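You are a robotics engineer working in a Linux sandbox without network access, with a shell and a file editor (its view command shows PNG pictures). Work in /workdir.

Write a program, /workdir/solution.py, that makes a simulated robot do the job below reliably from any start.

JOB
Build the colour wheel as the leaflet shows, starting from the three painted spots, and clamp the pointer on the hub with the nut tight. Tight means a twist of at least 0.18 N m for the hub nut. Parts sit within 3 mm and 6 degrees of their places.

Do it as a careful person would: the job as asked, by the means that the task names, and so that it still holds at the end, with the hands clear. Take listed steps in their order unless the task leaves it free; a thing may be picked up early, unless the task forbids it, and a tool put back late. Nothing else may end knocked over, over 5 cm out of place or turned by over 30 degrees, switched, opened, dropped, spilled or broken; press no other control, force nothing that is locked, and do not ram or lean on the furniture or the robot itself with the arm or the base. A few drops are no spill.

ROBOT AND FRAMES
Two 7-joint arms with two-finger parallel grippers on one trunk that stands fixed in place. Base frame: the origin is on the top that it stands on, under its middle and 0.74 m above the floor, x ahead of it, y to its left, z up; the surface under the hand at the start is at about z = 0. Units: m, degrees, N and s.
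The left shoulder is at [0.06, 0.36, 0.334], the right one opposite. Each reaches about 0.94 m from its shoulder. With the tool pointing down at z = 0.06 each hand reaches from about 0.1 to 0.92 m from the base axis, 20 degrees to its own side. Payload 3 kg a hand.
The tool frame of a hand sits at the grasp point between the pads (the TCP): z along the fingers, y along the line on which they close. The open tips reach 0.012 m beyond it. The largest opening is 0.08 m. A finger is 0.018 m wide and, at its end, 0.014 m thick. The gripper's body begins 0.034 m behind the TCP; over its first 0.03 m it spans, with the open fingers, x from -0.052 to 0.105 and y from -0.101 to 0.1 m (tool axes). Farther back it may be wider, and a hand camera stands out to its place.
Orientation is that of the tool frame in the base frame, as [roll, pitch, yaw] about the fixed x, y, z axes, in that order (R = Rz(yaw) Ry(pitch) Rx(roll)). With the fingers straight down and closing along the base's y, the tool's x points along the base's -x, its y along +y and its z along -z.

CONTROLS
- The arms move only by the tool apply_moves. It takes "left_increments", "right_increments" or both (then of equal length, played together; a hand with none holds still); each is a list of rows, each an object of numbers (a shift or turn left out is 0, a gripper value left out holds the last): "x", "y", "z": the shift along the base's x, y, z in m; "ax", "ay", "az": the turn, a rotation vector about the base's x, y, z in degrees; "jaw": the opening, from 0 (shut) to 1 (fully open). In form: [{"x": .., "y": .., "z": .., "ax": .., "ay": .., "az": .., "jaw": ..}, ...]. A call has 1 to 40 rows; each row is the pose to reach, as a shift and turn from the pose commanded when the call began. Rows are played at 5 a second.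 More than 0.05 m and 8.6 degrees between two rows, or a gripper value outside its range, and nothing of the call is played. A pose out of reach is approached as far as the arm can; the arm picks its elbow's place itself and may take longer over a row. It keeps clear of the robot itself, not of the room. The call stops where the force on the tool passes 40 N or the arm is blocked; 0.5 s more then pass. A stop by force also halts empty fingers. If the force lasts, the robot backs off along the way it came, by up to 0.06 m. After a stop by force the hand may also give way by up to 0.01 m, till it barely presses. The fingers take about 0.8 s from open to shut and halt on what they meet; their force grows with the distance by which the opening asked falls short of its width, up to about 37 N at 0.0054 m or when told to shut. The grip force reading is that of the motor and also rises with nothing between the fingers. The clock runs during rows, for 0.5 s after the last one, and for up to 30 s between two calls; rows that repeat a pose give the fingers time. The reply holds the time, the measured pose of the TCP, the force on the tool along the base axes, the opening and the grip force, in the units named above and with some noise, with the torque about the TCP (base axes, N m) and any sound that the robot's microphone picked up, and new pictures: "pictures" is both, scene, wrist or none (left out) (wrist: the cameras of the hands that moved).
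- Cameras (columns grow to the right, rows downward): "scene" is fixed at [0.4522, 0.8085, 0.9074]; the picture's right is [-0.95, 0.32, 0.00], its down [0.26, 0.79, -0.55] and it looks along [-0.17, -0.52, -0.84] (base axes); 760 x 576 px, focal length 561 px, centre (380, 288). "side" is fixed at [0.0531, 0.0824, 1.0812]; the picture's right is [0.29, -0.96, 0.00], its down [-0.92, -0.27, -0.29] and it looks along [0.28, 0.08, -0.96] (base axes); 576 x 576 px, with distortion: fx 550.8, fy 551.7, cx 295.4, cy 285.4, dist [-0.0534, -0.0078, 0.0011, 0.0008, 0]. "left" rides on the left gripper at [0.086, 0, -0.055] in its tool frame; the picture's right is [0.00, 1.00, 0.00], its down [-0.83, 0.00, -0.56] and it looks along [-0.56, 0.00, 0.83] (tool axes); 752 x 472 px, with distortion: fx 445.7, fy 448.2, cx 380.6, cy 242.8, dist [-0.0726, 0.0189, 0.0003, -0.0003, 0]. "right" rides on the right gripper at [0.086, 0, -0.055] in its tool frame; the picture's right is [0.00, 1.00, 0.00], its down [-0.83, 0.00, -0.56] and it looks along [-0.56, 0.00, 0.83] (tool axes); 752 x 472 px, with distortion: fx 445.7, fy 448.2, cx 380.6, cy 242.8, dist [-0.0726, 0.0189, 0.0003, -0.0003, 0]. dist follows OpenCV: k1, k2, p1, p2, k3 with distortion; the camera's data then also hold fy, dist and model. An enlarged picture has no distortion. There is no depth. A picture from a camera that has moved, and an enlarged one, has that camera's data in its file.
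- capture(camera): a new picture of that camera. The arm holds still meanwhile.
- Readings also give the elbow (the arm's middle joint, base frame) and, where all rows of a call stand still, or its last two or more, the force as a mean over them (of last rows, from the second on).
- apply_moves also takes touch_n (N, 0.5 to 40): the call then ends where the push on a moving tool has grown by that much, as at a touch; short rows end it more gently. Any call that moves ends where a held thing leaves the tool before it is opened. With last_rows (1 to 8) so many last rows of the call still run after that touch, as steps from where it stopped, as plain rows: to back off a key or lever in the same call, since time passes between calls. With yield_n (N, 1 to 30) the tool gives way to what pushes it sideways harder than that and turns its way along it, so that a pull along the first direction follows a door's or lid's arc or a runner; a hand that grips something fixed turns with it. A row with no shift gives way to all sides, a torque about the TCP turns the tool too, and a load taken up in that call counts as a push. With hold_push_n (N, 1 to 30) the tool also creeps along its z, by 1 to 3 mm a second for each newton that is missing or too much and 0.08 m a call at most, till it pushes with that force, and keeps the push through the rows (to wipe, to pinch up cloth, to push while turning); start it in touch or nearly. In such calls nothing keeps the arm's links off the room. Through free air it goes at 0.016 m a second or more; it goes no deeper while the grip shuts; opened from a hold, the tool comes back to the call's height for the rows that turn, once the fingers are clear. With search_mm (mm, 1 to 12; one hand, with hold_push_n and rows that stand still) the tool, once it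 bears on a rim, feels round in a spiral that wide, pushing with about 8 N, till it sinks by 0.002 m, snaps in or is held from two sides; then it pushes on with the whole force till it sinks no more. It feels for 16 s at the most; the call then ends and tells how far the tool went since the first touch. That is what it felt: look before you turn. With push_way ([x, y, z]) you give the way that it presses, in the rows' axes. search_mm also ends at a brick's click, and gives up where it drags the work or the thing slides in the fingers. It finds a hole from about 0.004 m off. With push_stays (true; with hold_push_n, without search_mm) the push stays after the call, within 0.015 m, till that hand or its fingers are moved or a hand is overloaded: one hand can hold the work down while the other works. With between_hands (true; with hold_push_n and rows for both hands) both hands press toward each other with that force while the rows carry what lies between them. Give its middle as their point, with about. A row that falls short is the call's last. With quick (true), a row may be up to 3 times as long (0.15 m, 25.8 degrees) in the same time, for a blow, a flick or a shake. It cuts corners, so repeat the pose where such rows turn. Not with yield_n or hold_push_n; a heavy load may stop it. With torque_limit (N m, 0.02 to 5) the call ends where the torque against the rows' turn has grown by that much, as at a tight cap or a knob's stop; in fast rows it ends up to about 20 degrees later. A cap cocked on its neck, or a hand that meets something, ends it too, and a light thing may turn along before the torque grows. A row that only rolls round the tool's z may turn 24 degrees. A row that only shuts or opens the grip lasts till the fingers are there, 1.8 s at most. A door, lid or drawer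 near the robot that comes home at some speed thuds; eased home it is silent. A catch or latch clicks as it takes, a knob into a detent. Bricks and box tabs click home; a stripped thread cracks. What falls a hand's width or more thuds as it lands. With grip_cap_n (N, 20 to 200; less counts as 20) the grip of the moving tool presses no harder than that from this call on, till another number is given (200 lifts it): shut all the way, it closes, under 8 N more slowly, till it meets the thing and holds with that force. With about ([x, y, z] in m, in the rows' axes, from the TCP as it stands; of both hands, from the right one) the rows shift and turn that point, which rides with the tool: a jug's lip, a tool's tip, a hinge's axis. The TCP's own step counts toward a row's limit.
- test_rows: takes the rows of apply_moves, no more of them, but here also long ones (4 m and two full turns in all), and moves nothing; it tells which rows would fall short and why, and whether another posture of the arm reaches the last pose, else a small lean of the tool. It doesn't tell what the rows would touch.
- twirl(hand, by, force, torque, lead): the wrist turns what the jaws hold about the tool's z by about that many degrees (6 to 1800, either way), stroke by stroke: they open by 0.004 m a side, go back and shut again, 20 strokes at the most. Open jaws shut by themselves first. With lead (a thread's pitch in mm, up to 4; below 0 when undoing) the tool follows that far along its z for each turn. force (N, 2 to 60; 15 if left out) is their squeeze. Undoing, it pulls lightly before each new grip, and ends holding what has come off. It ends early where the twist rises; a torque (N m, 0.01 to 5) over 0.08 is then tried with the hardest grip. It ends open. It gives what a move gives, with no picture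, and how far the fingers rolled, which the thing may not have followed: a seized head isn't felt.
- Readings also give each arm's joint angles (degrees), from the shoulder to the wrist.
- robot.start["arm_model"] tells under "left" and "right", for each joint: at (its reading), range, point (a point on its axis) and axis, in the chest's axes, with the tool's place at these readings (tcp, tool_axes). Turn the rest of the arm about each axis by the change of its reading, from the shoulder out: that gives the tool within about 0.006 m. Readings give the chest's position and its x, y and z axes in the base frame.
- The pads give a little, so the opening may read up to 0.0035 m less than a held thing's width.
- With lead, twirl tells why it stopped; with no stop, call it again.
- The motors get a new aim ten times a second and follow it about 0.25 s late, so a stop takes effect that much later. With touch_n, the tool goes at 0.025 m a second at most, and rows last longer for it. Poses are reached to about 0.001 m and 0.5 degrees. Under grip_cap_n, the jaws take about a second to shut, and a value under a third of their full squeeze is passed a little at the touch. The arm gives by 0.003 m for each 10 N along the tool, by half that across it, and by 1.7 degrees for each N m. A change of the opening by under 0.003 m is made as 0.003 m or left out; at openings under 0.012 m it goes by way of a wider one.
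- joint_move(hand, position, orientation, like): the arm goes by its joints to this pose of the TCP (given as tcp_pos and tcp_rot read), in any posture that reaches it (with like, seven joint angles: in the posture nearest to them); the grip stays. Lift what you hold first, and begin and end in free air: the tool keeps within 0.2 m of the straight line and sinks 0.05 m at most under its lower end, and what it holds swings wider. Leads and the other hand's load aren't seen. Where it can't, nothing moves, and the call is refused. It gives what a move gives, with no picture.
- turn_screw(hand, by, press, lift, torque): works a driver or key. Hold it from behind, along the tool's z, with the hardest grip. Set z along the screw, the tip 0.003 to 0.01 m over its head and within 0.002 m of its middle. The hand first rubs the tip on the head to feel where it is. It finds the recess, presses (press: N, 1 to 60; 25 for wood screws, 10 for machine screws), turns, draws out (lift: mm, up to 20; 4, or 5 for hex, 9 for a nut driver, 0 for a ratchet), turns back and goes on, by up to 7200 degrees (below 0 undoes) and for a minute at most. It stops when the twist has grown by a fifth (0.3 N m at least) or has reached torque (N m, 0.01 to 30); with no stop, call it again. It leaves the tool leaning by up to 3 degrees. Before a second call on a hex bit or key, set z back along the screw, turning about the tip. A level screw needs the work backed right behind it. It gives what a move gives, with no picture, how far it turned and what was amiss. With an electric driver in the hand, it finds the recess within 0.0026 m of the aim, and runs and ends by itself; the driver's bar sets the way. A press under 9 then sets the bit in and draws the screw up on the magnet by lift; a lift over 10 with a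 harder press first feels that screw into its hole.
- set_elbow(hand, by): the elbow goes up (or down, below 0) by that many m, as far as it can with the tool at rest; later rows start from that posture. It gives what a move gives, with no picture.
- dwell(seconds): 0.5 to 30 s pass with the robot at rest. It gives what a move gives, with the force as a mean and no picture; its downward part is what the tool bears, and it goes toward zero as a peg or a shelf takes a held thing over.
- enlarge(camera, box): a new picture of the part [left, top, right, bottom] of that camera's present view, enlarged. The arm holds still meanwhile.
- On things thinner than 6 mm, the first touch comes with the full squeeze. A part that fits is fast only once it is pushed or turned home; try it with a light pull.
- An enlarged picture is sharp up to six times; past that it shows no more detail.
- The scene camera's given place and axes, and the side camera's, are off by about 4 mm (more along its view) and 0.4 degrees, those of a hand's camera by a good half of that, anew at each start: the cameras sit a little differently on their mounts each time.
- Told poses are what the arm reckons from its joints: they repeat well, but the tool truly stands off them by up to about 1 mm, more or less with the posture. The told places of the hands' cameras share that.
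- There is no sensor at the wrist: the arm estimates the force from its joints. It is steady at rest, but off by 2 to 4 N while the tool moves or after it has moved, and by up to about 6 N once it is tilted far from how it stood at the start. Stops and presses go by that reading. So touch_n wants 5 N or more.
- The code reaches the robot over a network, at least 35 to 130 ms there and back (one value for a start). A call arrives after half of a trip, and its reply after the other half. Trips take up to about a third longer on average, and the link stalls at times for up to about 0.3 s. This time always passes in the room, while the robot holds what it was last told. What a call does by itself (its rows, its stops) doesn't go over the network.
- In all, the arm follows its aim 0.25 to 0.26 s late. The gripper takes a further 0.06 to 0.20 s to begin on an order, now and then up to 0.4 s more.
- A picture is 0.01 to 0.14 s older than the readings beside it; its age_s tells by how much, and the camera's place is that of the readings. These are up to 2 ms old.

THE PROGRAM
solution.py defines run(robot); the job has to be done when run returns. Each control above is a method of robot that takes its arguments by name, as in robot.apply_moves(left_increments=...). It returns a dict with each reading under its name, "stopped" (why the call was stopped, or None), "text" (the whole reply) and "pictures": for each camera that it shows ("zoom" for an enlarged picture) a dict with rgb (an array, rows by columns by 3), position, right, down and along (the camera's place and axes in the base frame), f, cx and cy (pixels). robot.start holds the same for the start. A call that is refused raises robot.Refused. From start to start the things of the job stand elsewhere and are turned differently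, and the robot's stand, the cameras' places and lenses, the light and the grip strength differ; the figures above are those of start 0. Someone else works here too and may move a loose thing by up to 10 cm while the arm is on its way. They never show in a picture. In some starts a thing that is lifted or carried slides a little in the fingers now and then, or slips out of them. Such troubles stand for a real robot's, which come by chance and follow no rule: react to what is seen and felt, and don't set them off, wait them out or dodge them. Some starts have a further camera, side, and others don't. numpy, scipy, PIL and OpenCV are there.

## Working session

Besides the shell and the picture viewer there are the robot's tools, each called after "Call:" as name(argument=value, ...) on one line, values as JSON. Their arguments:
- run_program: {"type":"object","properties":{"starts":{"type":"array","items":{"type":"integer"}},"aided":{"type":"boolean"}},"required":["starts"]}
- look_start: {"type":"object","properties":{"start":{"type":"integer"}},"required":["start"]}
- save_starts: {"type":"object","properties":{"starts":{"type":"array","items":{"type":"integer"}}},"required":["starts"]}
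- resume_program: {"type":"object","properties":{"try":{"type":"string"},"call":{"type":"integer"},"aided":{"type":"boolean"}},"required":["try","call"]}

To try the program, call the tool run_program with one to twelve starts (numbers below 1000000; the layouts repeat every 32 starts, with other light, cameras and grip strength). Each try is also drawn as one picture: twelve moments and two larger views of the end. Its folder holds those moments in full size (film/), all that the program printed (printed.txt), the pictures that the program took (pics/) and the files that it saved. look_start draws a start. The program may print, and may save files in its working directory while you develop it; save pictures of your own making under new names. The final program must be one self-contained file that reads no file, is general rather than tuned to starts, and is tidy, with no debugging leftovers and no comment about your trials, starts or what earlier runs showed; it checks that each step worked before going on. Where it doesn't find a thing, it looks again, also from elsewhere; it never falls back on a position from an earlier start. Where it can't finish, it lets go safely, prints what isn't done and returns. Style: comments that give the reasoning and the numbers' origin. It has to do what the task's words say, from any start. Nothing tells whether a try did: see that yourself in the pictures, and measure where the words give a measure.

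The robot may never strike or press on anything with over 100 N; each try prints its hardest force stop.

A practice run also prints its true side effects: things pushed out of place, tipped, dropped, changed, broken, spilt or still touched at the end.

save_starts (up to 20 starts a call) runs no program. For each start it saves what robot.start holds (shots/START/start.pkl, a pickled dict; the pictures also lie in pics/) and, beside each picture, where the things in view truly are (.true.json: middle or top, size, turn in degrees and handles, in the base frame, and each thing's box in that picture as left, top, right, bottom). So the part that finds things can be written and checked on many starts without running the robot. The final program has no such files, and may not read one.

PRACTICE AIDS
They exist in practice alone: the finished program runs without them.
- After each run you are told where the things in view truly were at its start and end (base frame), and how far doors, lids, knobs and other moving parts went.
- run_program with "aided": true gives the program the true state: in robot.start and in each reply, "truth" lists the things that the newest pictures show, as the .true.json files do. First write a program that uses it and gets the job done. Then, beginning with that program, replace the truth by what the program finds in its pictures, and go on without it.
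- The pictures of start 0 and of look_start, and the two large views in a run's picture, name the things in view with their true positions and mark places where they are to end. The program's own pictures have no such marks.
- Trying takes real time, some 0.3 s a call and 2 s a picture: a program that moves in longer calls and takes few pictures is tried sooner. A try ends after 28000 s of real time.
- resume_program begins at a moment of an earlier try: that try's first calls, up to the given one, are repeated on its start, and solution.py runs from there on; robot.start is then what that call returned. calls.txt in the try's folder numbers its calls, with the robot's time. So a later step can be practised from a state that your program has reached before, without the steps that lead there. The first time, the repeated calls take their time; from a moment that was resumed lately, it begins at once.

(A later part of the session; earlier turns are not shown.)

```bash
cd /workdir && cat src/30_arm.py src/40_parts.py
```

```text
# ---------------------------------------------------------------------------- moving an arm

DOWN = frame(rot=np.diag([-1.0, 1.0, -1.0]))  # fingers down, camera towards the robot
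# The hand camera in the tool frame, with its axes right, down and along the view.
CAMERA = frame((0.086, 0, -0.055), np.array([[0, 1, 0], [-0.828, 0, -0.561], [-0.561, 0, 0.828]]).T)
# Cost of a degree in each joint: the shoulder moves the whole arm, the wrist very little.
JOINT_WEIGHT = np.array([1.0, 1.0, 0.7, 1.0, 0.4, 0.6, 0.3])
SELF_GAP = 0.107  # the controller keeps the hand this far from the axis of an arm's column
TOUCH = 14        # N, twice the worst error of the force reading during a move
CARRY = 0.085     # height of the TCP on the way: a held tile clears the stud by 1 cm
EMPTY = 0.012     # no grip on a part is as narrow as this


class Arm:
    """One arm: its latest readings, the planning of its moves, and its camera."""

    def __init__(self, robot, side):
        start = robot.start
        self.robot, self.side = robot, side
        self.chain = chain = Chain(start["arm_model"][side], np.array(start["chest position"]),
                                   start["chest axes"])
        self.column = Rod(chain.shoulder * (1, 1, 0), chain.shoulder, SELF_GAP)
        # Balls round elbow, forearm and wrist, as (link, centre at the start, radius).
        balls = [(3, chain.elbow + s * chain.axes[3], 0.065) for s in (-0.04, 0.04)]
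        balls += [(3, chain.elbow + s * (chain.wrist - chain.elbow), 0.07) for s in (0.25, 0.5, 0.75)]
        balls += [(4, chain.wrist + s * chain.axes[5], 0.06) for s in (-0.06, 0, 0.06)]
        balls += [(6, chain.tcp - s * chain.tool[:, 2], 0.055) for s in (0.15, 0.21, 0.26)]
        self.ball_link, centres, self.ball_radius = map(np.array, zip(*balls))
        self.ball_centre = np.c_[centres, np.ones(len(balls))]
        self.mount = np.zeros(6)  # correction of the camera's told pose, in its own frame
        self.white = np.ones(3)   # colour of the grey disc in this camera
        self.load = None          # points on the thing held, in the tool frame
        self.read(start)
        self.rest = self.q        # where it stands while the other arm works

    def read(self, reply):
        own = {key[len(self.side) + 1:]: value for key, value in reply.items()
               if key.startswith(self.side + "_")}
        rot = Rotation.from_euler("xyz", own["tcp_rot"], degrees=True).as_matrix()
        self.pose = frame(own["tcp_pos"], rot)
        self.q = np.array(own["joint angles"], float)
        self.force = np.array(own["contact_force"], float)
        self.opening = own["opening"]
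        self.stopped = reply["stopped"]
        if self.load is not None and self.opening < EMPTY:
            self.load = None
            raise Setback("a part slipped out of the fingers")
        return reply

    def as_obstacles(self, q):
        """The arm in a posture, with the 3 cm that the controller keeps between the arms."""
        chain, moved = self.chain, self.chain.links(q)[0]
        axle = moved[0, :3, :3] @ chain.axes[1] * 0.045
        joints = [chain.shoulder, place(moved[2], chain.elbow), place(moved[4], chain.wrist),
                  place(moved[6], chain.tcp - 0.2 * chain.tool[:, 2]), place(moved[6], chain.tcp)]
        return [self.column, Rod(chain.shoulder - axle, chain.shoulder + axle, 0.122),
                *(Rod(a, b, r) for a, b, r in zip(joints, joints[1:], (0.1, 0.13, 0.12, 0.14)))]

    # ---- planning

    def link_gaps(self, room, q):
        moved = self.chain.links(q)[:, self.ball_link]
        return gaps_to(room, (moved @ self.ball_centre[..., None])[..., :3, 0], self.ball_radius)

    def postures(self, room, poses):
        """Postures at the first pose from which the arm can go on through the others.

        Returns a few (cost, posture), cheapest first. Straight moves let the elbow sink back
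        into the arm's plane, so postures with joint 3 near zero cost least. A tightly folded
        arm follows its aim less well.
        """
        first = now = None
        for pose in poses:
            q = self.chain.inverse(pose)
            q = q[(self.chain.slack(q) > 2.5) & (np.abs(q[:, 2]) < 75)]
            q = q[self.link_gaps(room, q).min(0) > 0] if len(q) else q
            if not len(q):
                return []
            if first is None:
                first, now, slack = q, q, self.chain.slack(q)
                continue
            # A straight move takes the nearest posture; one further off is another branch.
            change = np.abs(now[:, None] - q[None]).max(-1)
            fine = change.min(1) < 35
            first, now = first[fine], q[change.argmin(1)[fine]]
            slack = np.minimum(slack[fine], self.chain.slack(now))
        cost = (np.abs(first[:, 2]) + 0.25 * np.abs(first[:, 4]) + 3 * np.maximum(15 - slack, 0)
                + 1.5 * np.maximum(now[:, 3] - 150, 0)
                + 0.1 * np.linalg.norm((first - self.q) * JOINT_WEIGHT, axis=1))
        best = []
        for i in np.argsort(cost):
            if len(best) < 3 and all(np.abs(first[i] - q).max() > 60 for _, q in best):
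                best.append((cost[i], first[i]))
        return best

    def passable(self, room, a, b):
        """Whether turning the joints evenly from a to b keeps clear, and a load low and level."""
        q = np.linspace(a, b, 3 + int(np.abs((b - a) * JOINT_WEIGHT).max() / 1.5))
        poses = self.chain.forward(q)
        if self.load is not None:
            for track, allowed in ((poses[:, 2, 3], 0.02), (poses[:, 2, 2], 0.1)):
                if np.abs(track - np.linspace(track[0], track[-1], len(q))).max() > allowed:
                    return False
        hand = place_at_each(poses, hand_points(self.opening, self.load))
        gaps = np.minimum(gaps_to(room, hand), self.link_gaps(room, q))
        # The ends may be tight, but in between the way must not close in on anything and leave it again.
        before, after = np.maximum.accumulate(gaps, 1), np.maximum.accumulate(gaps[:, ::-1], 1)[:, ::-1]
        return gaps[:, -1].min() > -0.01 and np.all(gaps >= np.minimum(np.minimum(before, after) - 0.002, 0.012))

    def halfway(self, room, a, b):
        """Clear postures near the middle of a and b, with the tool's height between theirs."""
        middle = self.chain.forward((a + b) / 2)[0]
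        middle[2, 3] = self.chain.forward([a, b])[:, 2, 3].mean()
        shifts = np.concatenate([[0 * Z]] + [np.r_[ring(r, 8), [r * Z]] for r in (0.03, 0.07, 0.12, 0.2)])
        poses = np.array([frame(shift) @ middle for shift in shifts])
        poses = poses[hand_clearance(room, poses, hand_points(self.opening, self.load)) > 0.02]
        found = []
        for pose in poses[:8]:
            q = self.chain.inverse(pose, 4.0)
            q = q[self.chain.slack(q) > 3]
            off = np.linalg.norm((q - (a + b) / 2) * JOINT_WEIGHT, axis=1)
            for i in np.argsort(off)[:8:2]:
                if self.link_gaps(room, q[i]).min() > 0.012:
                    found.append((off[i], q[i]))
                    break
        return [q for _, q in sorted(found, key=lambda item: item[0])[:2]]

    def route(self, room, a, b, depth=4):
        """Postures that lead from a to b, found by bending the way at its middle; or None."""
        if self.passable(room, a, b):
            return [b]
        for via in self.halfway(room, a, b) if depth else []:
            first = self.route(room, a, via, depth - 1)
            second = first and self.route(room, via, b, depth - 1)
            if second:
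                return first + second
        return None

    # ---- moving

    def travel(self, room, plans):
        """Go to the first pose of the best plan; a plan is (cost, poses to be reached in turn).

        Returns the index of the plan taken, or None where none can be reached.
        """
        options = [(cost + extra, i, q) for i, (extra, poses) in enumerate(plans)
                   for cost, q in self.postures(room, poses)]
        for _, i, goal in sorted(options, key=lambda option: option[0])[:8]:
            way = self.route(room, self.q, goal)
            while way:
                skip = next((k for k in range(len(way) - 1, 0, -1)
                             if self.passable(room, self.q, way[k])), 0)
                way = way[skip + 1:] if self.swing(way[skip]) else None
            if way is not None:
                return i
        return None

    def swing(self, goal):
        """Turn the joints evenly to a posture. With a load, a long move may only be taken in parts."""
        for _ in range(5):
            share = next((share for share in (1, 0.7, 0.5, 0.3, 0.15)
                          if self.joint_move(self.q + share * (goal - self.q))), None)
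            if share in (1, None):
                break
            self.note("split", None, share=share, q=self.q, goal=goal)
        if share != 1: self.note("refused", None, a=self.q, b=goal)
        return share == 1

    def joint_move(self, q):
        pose = self.chain.forward(q)[0]
        euler = Rotation.from_matrix(pose[:3, :3]).as_euler("xyz", degrees=True)
        try:
            self.read(self.robot.joint_move(hand=self.side, position=pose[:3, 3].tolist(),
                                            orientation=euler.tolist(), like=q.tolist()))
        except self.robot.Refused as refusal:
            self.note("refusal", None, why=str(refusal), q=q)
            return False
        if self.stopped:
            raise Setback(self.stopped)
        return True

    def rows(self, goal, stride=0.03):
        """Rows for a straight move from the measured pose, which takes up the arm's sag."""
        step = unscrew(frame(goal[:3, 3] - self.pose[:3, 3], goal[:3, :3] @ self.pose[:3, :3].T))
        count = min(int(max(np.linalg.norm(step[:3]) / stride, np.linalg.norm(step[3:]) / 7)) + 1, 40)
        return [dict(zip(("x", "y", "z", "ax", "ay", "az"), (step * k / count).tolist()))
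                for k in range(1, count + 1)]

    def play(self, rows, **options):
        try:
            return self.read(self.robot.apply_moves(**{self.side + "_increments": rows}, **options))
        except self.robot.Refused as refusal:
            raise Setback(str(refusal)) from refusal

    def slide(self, goal):
        """A straight move through free air."""
        self.play(self.rows(goal))
        if self.stopped or distance(self.pose, goal) > 0.004:
            raise Setback(self.stopped or "the arm fell short of its aim")

    def lower(self, goal, beyond=0.0):
        """Go down to a pose or a little beyond, stopping at a touch; gives the height left over."""
        self.play(self.rows(raised(goal, -beyond), 0.003), touch_n=TOUCH)
        return self.pose[2, 3] - goal[2, 3]

    def rise(self):
        """Straight up to carrying height."""
        self.play(self.rows(raised(self.pose, max(CARRY - self.pose[2, 3], 0.04))))

    def set_jaw(self, opening):
        self.play([{"jaw": float(np.clip(opening / FULL_JAW, 0, 1))}])

    def look(self):
        """A picture after a still row, so that it is not older than the end of the last move."""
        return View(self, self.play([{"z": 0.0}], pictures="wrist")["pictures"][self.side])


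# ---------------------------------------------------------------------------- the parts

BEVEL = 0.00018


class Shape:
    """A flat part: an outline (anticlockwise, in the plane of its top face) and a thickness.

    collar is the lower piece of that thickness in which the part is narrower than its outline,
    and rim holds points round a hole in its middle.
    """

    def __init__(self, outline, thickness, period, spacing=0.003, collar=0.0, rim=None):
        self.top = np.c_[np.array(outline, float)[:, :2], np.zeros(len(outline))]
        self.thickness = thickness
        self.period = period  # it looks the same after this turn
        self.corners = np.r_[self.top, self.top - thickness * Z]
        sides = np.roll(self.top, -1, 0) - self.top
        counts = np.maximum(np.linalg.norm(sides, axis=1) / spacing - 1, 0).round().astype(int)
        # Points along the top edges, each with the outward direction of its side.
        self.edge = np.concatenate([np.linspace(corner, corner + side, count + 2)[1:-1]
                                    for corner, side, count in zip(self.top, sides, counts)])
        self.outward = np.repeat(unit(np.cross(sides, Z)), counts, 0)
        # The edges are rounded, so they show this far inside the sharp outline.
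        self.edge -= BEVEL * (self.outward + Z)
        self.foot = self.edge - (thickness - collar - 3 * BEVEL) * Z
        self.body = np.r_[self.corners, self.edge[::3] - thickness * Z]  # too dense for the stud to slip through
        if rim is not None:
            self.edge, self.foot = np.r_[self.edge, rim], np.r_[self.foot, rim]
            self.outward = np.r_[self.outward, -unit(rim * (1, 1, 0))]


def trapezium(depth, long, short):
    """A tile, with x pointing to its long side, which faces outwards on the disc."""
    outline = [(depth, -long), (depth, long), (-depth, short), (-depth, -short)]
    return Shape(np.array(outline) / 2, 0.013, 360)


HUE = trapezium(0.042, 0.0645, 0.042)
TINT = trapezium(0.031, 0.0647, 0.0289)
POINTER = Shape([(0.08, -0.0015), (0.08, 0.0015), (0.02, 0.013), (-0.02, 0.013),
                 (-0.08, 0.0015), (-0.08, -0.0015), (-0.02, -0.013), (0.02, -0.013)], 0.008, 180)
NUT = Shape(ring(0.014, 12, 15), 0.016, 30, 0.0018, 0.005, ring(0.0043, 12))
# Upside down it has the same outline, and the hole's rim stands above that by the collar's height.
UPTURNED_NUT = Shape(NUT.top, 0.011, 30, 0.0018, rim=ring(0.0043, 12) + 0.005 * Z)

LEAFLET = 0.42, 0.3  # an A3 sheet

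# The disc's frame lies in the plane of the ribs' tops, with x towards the yellow spot.
DISC_RADIUS = 0.144
FLOOR, MAT = -0.0042, -0.0132  # heights of the pockets' floor and of the mat
RIB = 0.003                    # width of a rib
BOSS, STUD = (0.012, 0.0128), (0.004, 0.0348)  # radius and top
# The two rings of pockets: number of sides, and distances of the inner and outer rib's middle.
RINGS = {HUE: (12, 0.084, 0.13), TINT: (6, 0.027, 0.062)}


def rib_points():
    """Points along the middle of all ribs, away from the junctions, and directions across them."""
    points, across = [], []
    for sides, inner, outer in RINGS.values():
        half = np.pi / sides
        for out, corner in zip(ring(1, sides), ring(1, sides, 180 / sides)):
            for reach, count in ((outer, 7), (inner, 5)):
                for share in np.linspace(-0.7, 0.7, count):
                    points.append(reach * (out + share * np.tan(half) * np.cross(Z, out)))
                    across.append(out)
            for share in np.linspace(0.2, 0.8, 6):
                points.append((inner + share * (outer - inner)) / np.cos(half) * corner)
                across.append(np.cross(Z, corner))
    return np.array(points), np.array(across)


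RIB_POINTS, RIB_ACROSS = rib_points()


# Each part's shape and the hue angle (degrees) and saturation of its top under white light.
PARTS = {
    "yellow": (HUE, 51, 0.75), "yellow-orange": (HUE, 37, 0.68), "orange": (HUE, 20, 0.70),
    "red-orange": (HUE, 6, 0.70), "red": (HUE, -3, 0.74), "red-violet": (HUE, -34, 0.59),
    "violet": (HUE, -98, 0.58), "blue-violet": (HUE, -117, 0.55), "blue": (HUE, -136, 0.68),
    "blue-green": (HUE, -175, 0.6), "green": (HUE, 135, 0.6), "yellow-green": (HUE, 80, 0.6),
    "primrose": (TINT, 55, 0.31), "peach": (TINT, 26, 0.36), "rose": (TINT, -12, 0.40),
    "lilac": (TINT, -100, 0.28), "sky": (TINT, -145, 0.37), "mint": (TINT, 135, 0.28),
    "pointer": (POINTER, 0, 0.0), "nut": (NUT, 42, 0.67)}
SHAPES = {name: shape for name, (shape, _, _) in PARTS.items()}
```

```bash
cd /workdir && grep -H " stopped " runs/048_start*/notes.txt | grep -v "changed by as much\|held thing left" | cut -c1-300 | head -30
```

```text
runs/048_start0/notes.txt:617 1000s c103 stopped why=stopped in row 2 (right hand): the torque grew by the amount asked; the commanded pose is now the measured one
runs/048_start14/notes.txt:677 1247s c229 stopped why=stopped in row 2 (right hand): the torque grew by the amount asked; the commanded pose is now the measured one
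runs/048_start20/notes.txt:211 386s c74 stopped why=stopped in row 1 (left hand): the force on the tool passed its limit at 40 N (the readings are from after the stop); the commanded pose is now the measured one
runs/048_start29/notes.txt:599 999s c108 stopped why=stopped in row 2 (right hand): the torque grew by the amount asked; the commanded pose is now the measured one
runs/048_start3/notes.txt:367 638s c114 stopped why=stopped in row 3 (right hand): the force on the tool passed its limit at 40 N (the readings are from after the stop); the commanded pose is now the measured one
runs/048_start4/notes.txt:697 1238s c117 stopped why=stopped in row 2 (right hand): the torque grew by the amount asked; the commanded pose is now the measured one
runs/048_start5/notes.txt:615 1049s c99 stopped why=stopped in row 2 (left hand): the torque grew by the amount asked; the commanded pose is now the measured one
runs/048_start7/notes.txt:605 1003s c103 stopped why=stopped in row 2 (left hand): the torque grew by the amount asked; the commanded pose is now the measured one
runs/048_start9/notes.txt:399 667s c96 stopped why=stopped in row 9 (left hand): the force on the tool passed its limit at 40 N (the readings are from after the stop); the commanded pose is now the measured one
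```

```bash
cd /workdir && cat src/50_view.py src/60_grips.py
```

```text
# ---------------------------------------------------------------------------- pictures

FAINT = 0.04  # a weaker change of colour from pixel to pixel, as a share, may be mere grain


class View:
    """One picture of a hand camera."""

    def __init__(self, arm, picture):
        self.arm, self.tool = arm, arm.pose
        axes = np.array([picture[key] for key in ("right", "down", "along")], float).T
        self.told = frame(picture["position"], Rotation.from_matrix(axes).as_matrix())
        self.focal = np.array([picture["f"], picture.get("fy", picture["f"])], float)
        self.centre = np.array([picture["cx"], picture["cy"]], float)
        self.lens = np.array(picture.get("dist", np.zeros(5)), float)
        self.rgb = picture["rgb"].astype(np.float32)
        self.size = np.array(self.rgb.shape[1::-1])
        self.fingers = [place(self.tool, finger) for finger in fingers(arm.opening + 0.001)]

    @property
    def pose(self):
        return self.told @ screw(self.arm.mount)

    def project(self, points, pose=None):
        local = place(inv(self.pose if pose is None else pose), points)
        x, y = np.moveaxis(local[..., :2] / np.maximum(local[..., 2:], 1e-3), -1, 0)
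        k1, k2, p1, p2, k3 = self.lens
        r = np.minimum(x * x + y * y, 1.6)  # the lens model folds back far outside the picture
        gain = 1 + r * (k1 + r * (k2 + r * k3))
        bent = [x * gain + 2 * p1 * x * y + p2 * (r + 2 * x * x),
                y * gain + 2 * p2 * x * y + p1 * (r + 2 * y * y)]
        return np.clip(np.stack(bent, -1) * self.focal + self.centre, -1e4, 1e4)

    def ground(self, pixels, height):
        """Where the rays through some pixels meet a level plane."""
        flat = (np.array(pixels, float).reshape(-1, 1, 2) - self.centre) / self.focal
        flat = cv2.undistortPoints(flat, np.eye(3), self.lens).reshape(-1, 2)
        rays, eye = np.c_[flat, np.ones(len(flat))] @ self.pose[:3, :3].T, self.pose[:3, 3]
        return eye + rays * (height - eye[2]) / np.minimum(rays[:, 2:], -1e-3)

    def sample(self, pixels, image=None):
        image = self.rgb if image is None else image
        grid = pixels.reshape(len(pixels), -1, 2).astype(np.float32)
        return cv2.remap(image, grid, None, cv2.INTER_LINEAR).reshape(pixels.shape[:-1] + image.shape[2:])

    def outline(self, corners):
        """A mask of the pixels that a convex body covers."""
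        hull = cv2.convexHull(np.round(self.project(corners)).astype(np.int32))
        return cv2.fillConvexPoly(np.zeros(self.rgb.shape[:2], np.uint8), hull, 1)

    def unhidden(self, bodies=()):
        """A mask that is 1 off the picture's border, the fingers and the given bodies."""
        hidden = np.pad(np.zeros(self.size[::-1] - 2, np.uint8), 1, constant_values=1)
        for corners in [*self.fingers, *bodies]:
            hidden |= self.outline(corners)
        return 1.0 - cv2.dilate(hidden, np.ones((7, 7))).astype(np.float32)

    def shows(self, points, unhidden):
        return self.sample(self.project(points)[:, None], unhidden)[:, 0] > 0.99

    def colour(self, shape, pose, unhidden):
        """The colour of a part's top, taken near its edge, where there is no lettering."""
        points = place(pose, shape.edge - 0.003 * shape.outward)
        points = points[self.shows(points, unhidden)]
        return np.median(self.sample(self.project(points)[:, None]), (0, 1)) if len(points) else np.zeros(3)

    def blank(self, shape, pose):
        """Whether a tile shows its unlettered back. Letters have a contrast of over 7 %, grain under 2 %."""
        grey, pixel = self.rgb.mean(2) + 10, self.pixel_size(pose[:3, 3])
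        fine, broad = (cv2.GaussianBlur(grey, (0, 0), width / pixel) for width in (0.0004, 0.0015))
        face = self.outline(place(pose, 0.7 * shape.top)) * self.unhidden() > 0
        return face.any() and np.percentile(np.abs(fine / broad - 1)[face], 90) < 0.045

    def tone(self, rgb):
        """A colour as a complex number, freed of the camera's cast: hue as angle, saturation as length."""
        rgb = rgb / self.arm.white * self.arm.white.mean()
        return rgb @ np.exp(2j * np.pi / 3 * np.arange(3)) / (rgb.max(-1) + 1)

    def slopes(self, points, across, along, reach, unhidden):
        """Colour slopes on short lines that cross an edge at the given points.

        Returns the points' pixels, the lines' directions, the offsets along them (pixels),
        the slopes (points x offsets x colours; zero where hidden) and the colours themselves.
        """
        pixels = self.project(points)
        tangent = unit(self.project(points + 1e-3 * along) - pixels)
        normal = tangent[:, ::-1] * (1, -1)
        normal *= np.sign(dot(normal, self.project(points + 1e-3 * across) - pixels))[:, None]
        offsets = np.arange(-int(2 * reach) - 8, int(2 * reach) + 9) / 2
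        grid = (pixels[:, None, None] + offsets[:, None, None] * normal[:, None, None]
                + np.linspace(-2, 2, 5)[:, None] * tangent[:, None, None])
        colours = self.sample(grid).mean(2)
        slopes = ndimage.gaussian_filter1d(colours, 1.6, 1, order=1) * 2
        return pixels, normal, offsets, slopes * self.sample(grid[:, :, 2], unhidden)[..., None], colours

    def pixel_size(self, point):
        return np.linalg.norm(point - self.told[:3, 3]) / self.focal[0]


def peaks(strength, weight, offsets, reach):
    """In each row the peak within reach that the weights favour: its offset and its own strength."""
    before, top, after = strength[:, :-2], strength[:, 1:-1], strength[:, 2:]
    score = np.where((top >= before) & (top > after), (strength * weight)[:, 1:-1], 0)
    score *= np.abs(offsets[1:-1]) <= reach
    exact = offsets[1:-1] + 0.25 * (after - before) / np.maximum(2 * top - before - after, 1e-9)
    best = np.arange(len(score)), score.argmax(1)
    return exact[best], np.where(score[best] > 0.05 * top[best], top[best], 0)


@dataclass
class Matches:
    """Model points whose edges were found in a picture, at these pixels, along these normals."""
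    view: View
    points: np.ndarray
    pixels: np.ndarray
    normals: np.ndarray
    sought: int           # how many telling points should have been visible
    telling: np.ndarray   # which of the points found are of that kind

    @classmethod
    def none(cls, view):
        return cls(view, np.zeros((0, 3)), np.zeros((0, 2)), np.zeros((0, 2)), 0, np.zeros(0, bool))

    def confirmed(self, pose, tolerance):
        """The share of the model that was found within so many pixels of its place.

        Where a side's lower edge is lost in the shadow, its top edge makes up for two thirds.
        """
        good = np.abs(self.misses(pose)) < tolerance
        either = min(len(np.unique(self.points[good, :2], axis=0)), self.sought)
        return (np.sum(good & self.telling) + 2 * either) / (3 * max(self.sought, 1))

    def misses(self, pose, camera=None):
        return dot(self.view.project(place(pose, self.points), camera) - self.pixels, self.normals)


def match_ribs(view, disc, reach, unhidden):
    """A rib's top is a light band between two shadows: a rise and a fall one rib width apart."""
    points, across = place(disc, RIB_POINTS), RIB_ACROSS @ disc[:3, :3].T
    flanks = [points - across * RIB / 2, points + across * RIB / 2]
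    visible = view.shows(flanks[0], unhidden) & view.shows(flanks[1], unhidden)
    if not visible.any():
        return Matches.none(view)
    reach = max(reach / view.pixel_size(disc[:3, 3]), 1.5)
    strength = []
    for flank, sign in zip(flanks, (1, -1)):
        _, normals, offsets, slopes, colours = view.slopes(
            flank[visible], across[visible], np.cross(disc[:3, 2], across[visible]), reach, unhidden)
        strength.append(np.maximum(sign * slopes.mean(2) / (colours.mean((1, 2))[:, None] + 8), 0))
    offset, score = peaks(np.sqrt(strength[0] * strength[1]), 1.0, offsets, reach)
    found = score > 0.012
    pixels = view.project(points[visible]) + offset[:, None] * normals
    return Matches(view, RIB_POINTS[visible][found], pixels[found], normals[found], visible.sum(), found[found])


def solve(misses, spread, start=None, noise=0.5):
    """Robust least squares, each unknown held near zero by its spread.

    misses(unknowns) gives distances in pixels, which scatter by noise; larger ones count less.
    """
    spread = np.array(spread, float)
    x = np.zeros(len(spread)) if start is None else start / spread
    for scale in (4, 2, 1, 1):
        miss = misses(x * spread) / noise
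        slope = np.stack([(misses((x + 0.01 * e) * spread) / noise - miss) / 0.01
                          for e in np.eye(len(x))], 1)
        weighted = slope.T / (1 + (miss / (2 * scale)) ** 2)
        x = x - np.linalg.solve(weighted @ slope + np.eye(len(x)), weighted @ miss + x)
    return x * spread


def match_edges(view, shape, pose, reach, unhidden, with_foot=True):
    """Find a part's top edges, and the lower edges of the sides that face the camera.

    Only the outline is telling: the edge between the top and a side is often too faint to see.
    """
    facing = dot(shape.outward, place(inv(pose), view.pose[:3, 3]) - shape.edge) > 0.02
    facing &= with_foot
    points = np.r_[shape.edge, shape.foot[facing]]
    outward = np.r_[shape.outward, shape.outward[facing]] @ pose[:3, :3].T
    telling = np.r_[~facing, facing[facing]]
    visible = view.shows(place(pose, points), unhidden)
    if not visible.any():
        return Matches.none(view)
    points, outward, telling = points[visible], outward[visible], telling[visible]
    reach = max(reach / view.pixel_size(pose[:3, 3]), 1.5)
    pixels, normals, offsets, slopes, colours = view.slopes(
        place(pose, points), outward, np.cross(pose[:3, 2], outward), reach, unhidden)
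    strength = np.linalg.norm(slopes, axis=2) / (colours.max((1, 2))[:, None] + 10)
    # A top edge has the top's colour just inside it; a lower edge has a darker side there.
    top, inside = view.colour(shape, pose, unhidden), np.roll(colours, 5, 1)
    like = np.exp(-(np.linalg.norm(inside - top, axis=2) / (top.max() + 10) / 0.3) ** 2)
    weight = np.where(points[:, 2:] > -0.001, 0.15 + 0.85 * like, 1 - 0.7 * like)
    if shape is not POINTER:  # in light and shade alike, some of the part's hue is left
        weight *= np.clip(2.5 * (view.tone(inside) / (view.tone(top) + 1e-6)).real - 0.25, 0, 1)
    offset, raw = peaks(strength, weight * np.exp(-0.5 * (offsets / reach) ** 2), offsets, reach)
    found = raw > FAINT
    pixels = pixels + offset[:, None] * normals
    return Matches(view, points[found], pixels[found], normals[found], telling.sum(), telling[found])


def search(view, edge, across, period, height, least):
    """Level poses at which the model's edges lie on edges of the picture; the best come first.

    The picture is redrawn as seen from above. Edge directions are compared as doubled angles,
    so it does not matter which side of an edge is the lighter one.
    """
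    step, radius = 0.0015, np.linalg.norm(edge, axis=1).max()
    middle = view.ground(view.centre, height)[0]
    count = int(min(1.1 * np.linalg.norm(middle - view.pose[:3, 3]), 0.4) / step)
    span = np.arange(-count, count + 1) * step
    pixels = view.project(middle + lattice(span, span, [0]).reshape(len(span), len(span), 3))
    above = view.sample(pixels, cv2.GaussianBlur(view.rgb, (0, 0), 0.4 * step / view.pixel_size(middle)))
    dx, dy = np.gradient(above, axis=(0, 1))
    doubled = ((dx + 1j * dy) ** 2).sum(2) / (above.max(2) + 10) ** 2
    doubled *= view.sample(pixels, view.unhidden()) / (np.abs(doubled) + 0.004)
    field = cv2.GaussianBlur(np.dstack([doubled.real, doubled.imag]).astype(np.float32), (0, 0), 0.8)
    half = int(radius / step) + 2
    field = np.pad(field, ((half, half), (half, half), (0, 0)))
    yaws = np.linspace(0, period, int(np.radians(period) * radius / 0.0035) + 1, endpoint=False)
    best, best_yaw = np.zeros((2, len(span), len(span)), np.float32)
    for yaw in yaws:
        template = np.zeros((2 * half + 1, 2 * half + 1, 2), np.float32)
        cells = np.round(place(spin(yaw), edge)[:, :2] / step).astype(int) + half
        angle = 2 * (np.arctan2(across[:, 1], across[:, 0]) + np.radians(yaw))
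        np.add.at(template, tuple(cells.T), np.c_[np.cos(angle), np.sin(angle)] / len(edge))
        score = cv2.matchTemplate(field, template, cv2.TM_CCORR)
        best_yaw[score > best] = yaw
        best = np.maximum(best, score)
    spots = np.argwhere((best == ndimage.maximum_filter(best, 7)) & (best > least))
    return [frame(middle + (span[i], span[j], 0)) @ spin(best_yaw[i, j])
            for i, j in sorted(spots, key=lambda spot: -best[tuple(spot)])]


@dataclass
class Fit:
    pose: np.ndarray
    quality: float  # the share of the part's visible outline that the picture confirms
    support: int    # how many points of the model lie on edges of the picture


def fit_part(view, shape, guess, spread, reach, unhidden, with_foot=True):
    """Refine a part's pose; spread tells how far each shift and turn of it may be off."""
    # From close by, it is the rounding of the edges that limits the fit, not the pixels.
    step, noise = np.zeros(6), max(0.5, 0.00025 / view.pixel_size(guess[:3, 3]))
    for share in (1, 0.5, 0.25):
        found = match_edges(view, shape, guess @ screw(step), share * reach, unhidden, with_foot)
        if len(found.points) < 10:
            return Fit(guess, 0.0, 0)
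        step = solve(lambda s: found.misses(guess @ screw(s)), spread, step, noise)
    pose = guess @ screw(step)
    return Fit(pose, found.confirmed(pose, 2 * noise), np.sum(np.abs(found.misses(pose)) < 2 * noise))


def best_fit(fits):
    """The best of several fits. The first is from the likeliest guess, and stands if it is good.

    A top edge can pass for a lower edge, so the number of points explained counts as well.
    """
    first = next(fits)
    if first.quality > 0.96:
        return first
    return max([replace(first, support=1.08 * first.support), *fits], key=lambda fit: fit.quality * fit.support)


def find_leaflet(views, disc):
    """The pose of the leaning sheet, or None: origin mid-way along its lower edge, z up the sheet.

    Its white margin is lighter than the table and the mat. The lower edge gives distance and
    turn, then the two side edges give the sideways place and the lean.
    """
    masks = [view.unhidden() for view in views]
    lights = [np.log(cv2.blur(view.rgb.min(2), (3, 3)) + 8) for view in views]

    def best(poses, inner, outer):
        poses, total, count = np.array(poses), 0, 0
        for view, mask, light in zip(views, masks, lights):
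            a, b = (view.project(place_at_each(poses, points)) for points in (inner, outer))
            seen = view.sample(a, mask) * view.sample(b, mask) > 0.99
            total = total + (seen * np.clip(view.sample(a, light) - view.sample(b, light), -0.6, 0.6)).sum(1)
            count = count + seen.sum(1)
        score = total / (count + 5)
        return poses[score > score.max() - 0.01].mean(0), score.max()

    along, up = np.linspace(-0.18, 0.18, 25), np.linspace(0.01, 0.12, 12)
    foot, first = best([frame((disc[0, 3] + x, disc[1, 3], disc[2, 3] + MAT)) @ spin(yaw)
                        for x in np.arange(DISC_RADIUS, 0.35, 0.002) for yaw in np.arange(-15, 15.1, 0.5)],
                       lattice([0.002], along, [0.003]), lattice([-0.003], along, [0]))
    half = LEAFLET[0] / 2
    pose, second = best([foot @ frame(y * Y) @ spin(lean, Y)
                         for y in np.arange(-0.15, 0.15, 0.002) for lean in range(10, 46)],
                        lattice([0], (0.003 - half, half - 0.003), up),
                        lattice([0], (-0.003 - half, half + 0.003), up))
    return screw(unscrew(pose)) if min(first, second) > 0.15 else None


# ---------------------------------------------------------------------------- grips

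@dataclass(eq=False)
class Grip:
    tool: np.ndarray  # the tool's pose in the part's frame
    width: float
    cost: float
    firm: bool        # on two parallel faces, near the middle: good enough to fit the part with
    carried: np.ndarray  # the same as tool, once the part has settled against the pads


def grip_lines(shape):
    """Lines on which the fingers can close.

    Each comes as (direction, the stretch across it where the pads bear, shifts of the line, cost).
    """
    ends = np.stack([shape.top, np.roll(shape.top, -1, 0)], 1)
    normals = unit(np.cross(ends[:, 1] - ends[:, 0], Z))
    # How far past a side's end the pad's middle may be: 5 mm of its 18 must bear. The pointer
    # tapers gently enough to be held further out, and the nut is taken at its middle.
    past = {POINTER: 0.017, NUT: -0.003}.get(shape, 0.004)
    shifts = np.arange(-6, 7) * 0.006
    for i, j in itertools.permutations(range(len(ends)), 2):
        spans = np.sort(ends[[i, j]] @ np.cross(Z, normals[i]), 1)
        low, high = spans[:, 0].max(), spans[:, 1].min()
        if normals[i] @ normals[j] < -0.999 and high - low > 0.005:  # two parallel sides
            yield normals[i], (low, high), shifts[(shifts > low - past) & (shifts < high + past)], 0
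        # Two outermost corners will do to move a tile: the pads press along the line between them.
        closing = unit(shape.top[i] - shape.top[j])
        reach, corner = shape.top @ closing, shape.top[i] @ np.cross(Z, closing)
        if shape in RINGS and reach.argmax() == i and reach.argmin() == j:
            yield closing, (corner, corner), corner + np.array([0, -0.004, 0.004]), 60


def list_grips(shape, depth):
    """All grips on a part, the best first. The hand may lean about the line on which it closes.

    depth is how far the finger tips go down the sides where there is little room below.
    """
    grips, deepest = [], shape.thickness - 0.003
    for closing, stretch, shifts, extra in grip_lines(shape):
        sideways, reach = np.cross(Z, closing), shape.top @ closing
        for shift, lean in itertools.product(shifts, (0, -10, 10, -15, 15, -20, 20)):
            off = abs(shift - shifts.mean())
            firm = not extra and off < 0.013
            sine, cosine = abs(np.sin(np.radians(lean))), np.cos(np.radians(lean))
            # A leaning pad reaches down furthest at one corner, and less far where it bears.
            corner = shift - PAD * np.sign(lean)
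            loss = min(abs(corner - np.clip(corner, *stretch)), 2 * PAD) * sine / cosine
            for k, down in enumerate([depth] if firm or deepest < depth else [deepest, depth]):
                if down - loss < 0.003:  # the pad would ride up over the edge
                    continue
                middle = shift * sideways + (reach.min() + reach.max()) / 2 * closing - down / 2 * Z
                tool = (frame(middle, np.array([sideways, closing, -Z]).T) @ spin(lean, Y)
                        @ frame(((down / 2 - PAD * sine) / cosine - TIP) * Z))
                grips.append(Grip(tool, np.ptp(reach), extra + 4000 * off + 3 * abs(lean) + 20 * k, firm, tool))
    if shape is POINTER:  # on its rests it leaves the hand room to roll away from the leaflet
        centre = frame(-shape.thickness / 2 * Z)
        grips += [replace(grip, tool=centre @ spin(roll, X) @ inv(centre) @ grip.tool,
                          cost=grip.cost + 5 * abs(roll), firm=False)
                  for grip in grips if grip.cost < 40 for roll in (-7, 7, -12, 12)]
    return sorted(grips, key=lambda grip: grip.cost)


# A seated tile stands 8.8 mm above the ribs, so the tips may go 7 mm down its sides. On a tint
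# they go less far, or the thick part of the inner finger would meet the stud.
GRIPS = {shape: list_grips(shape, depth)
         for shape, depth in ((HUE, 0.0065), (TINT, 0.0055), (POINTER, 0.007), (NUT, 0.008))}
```

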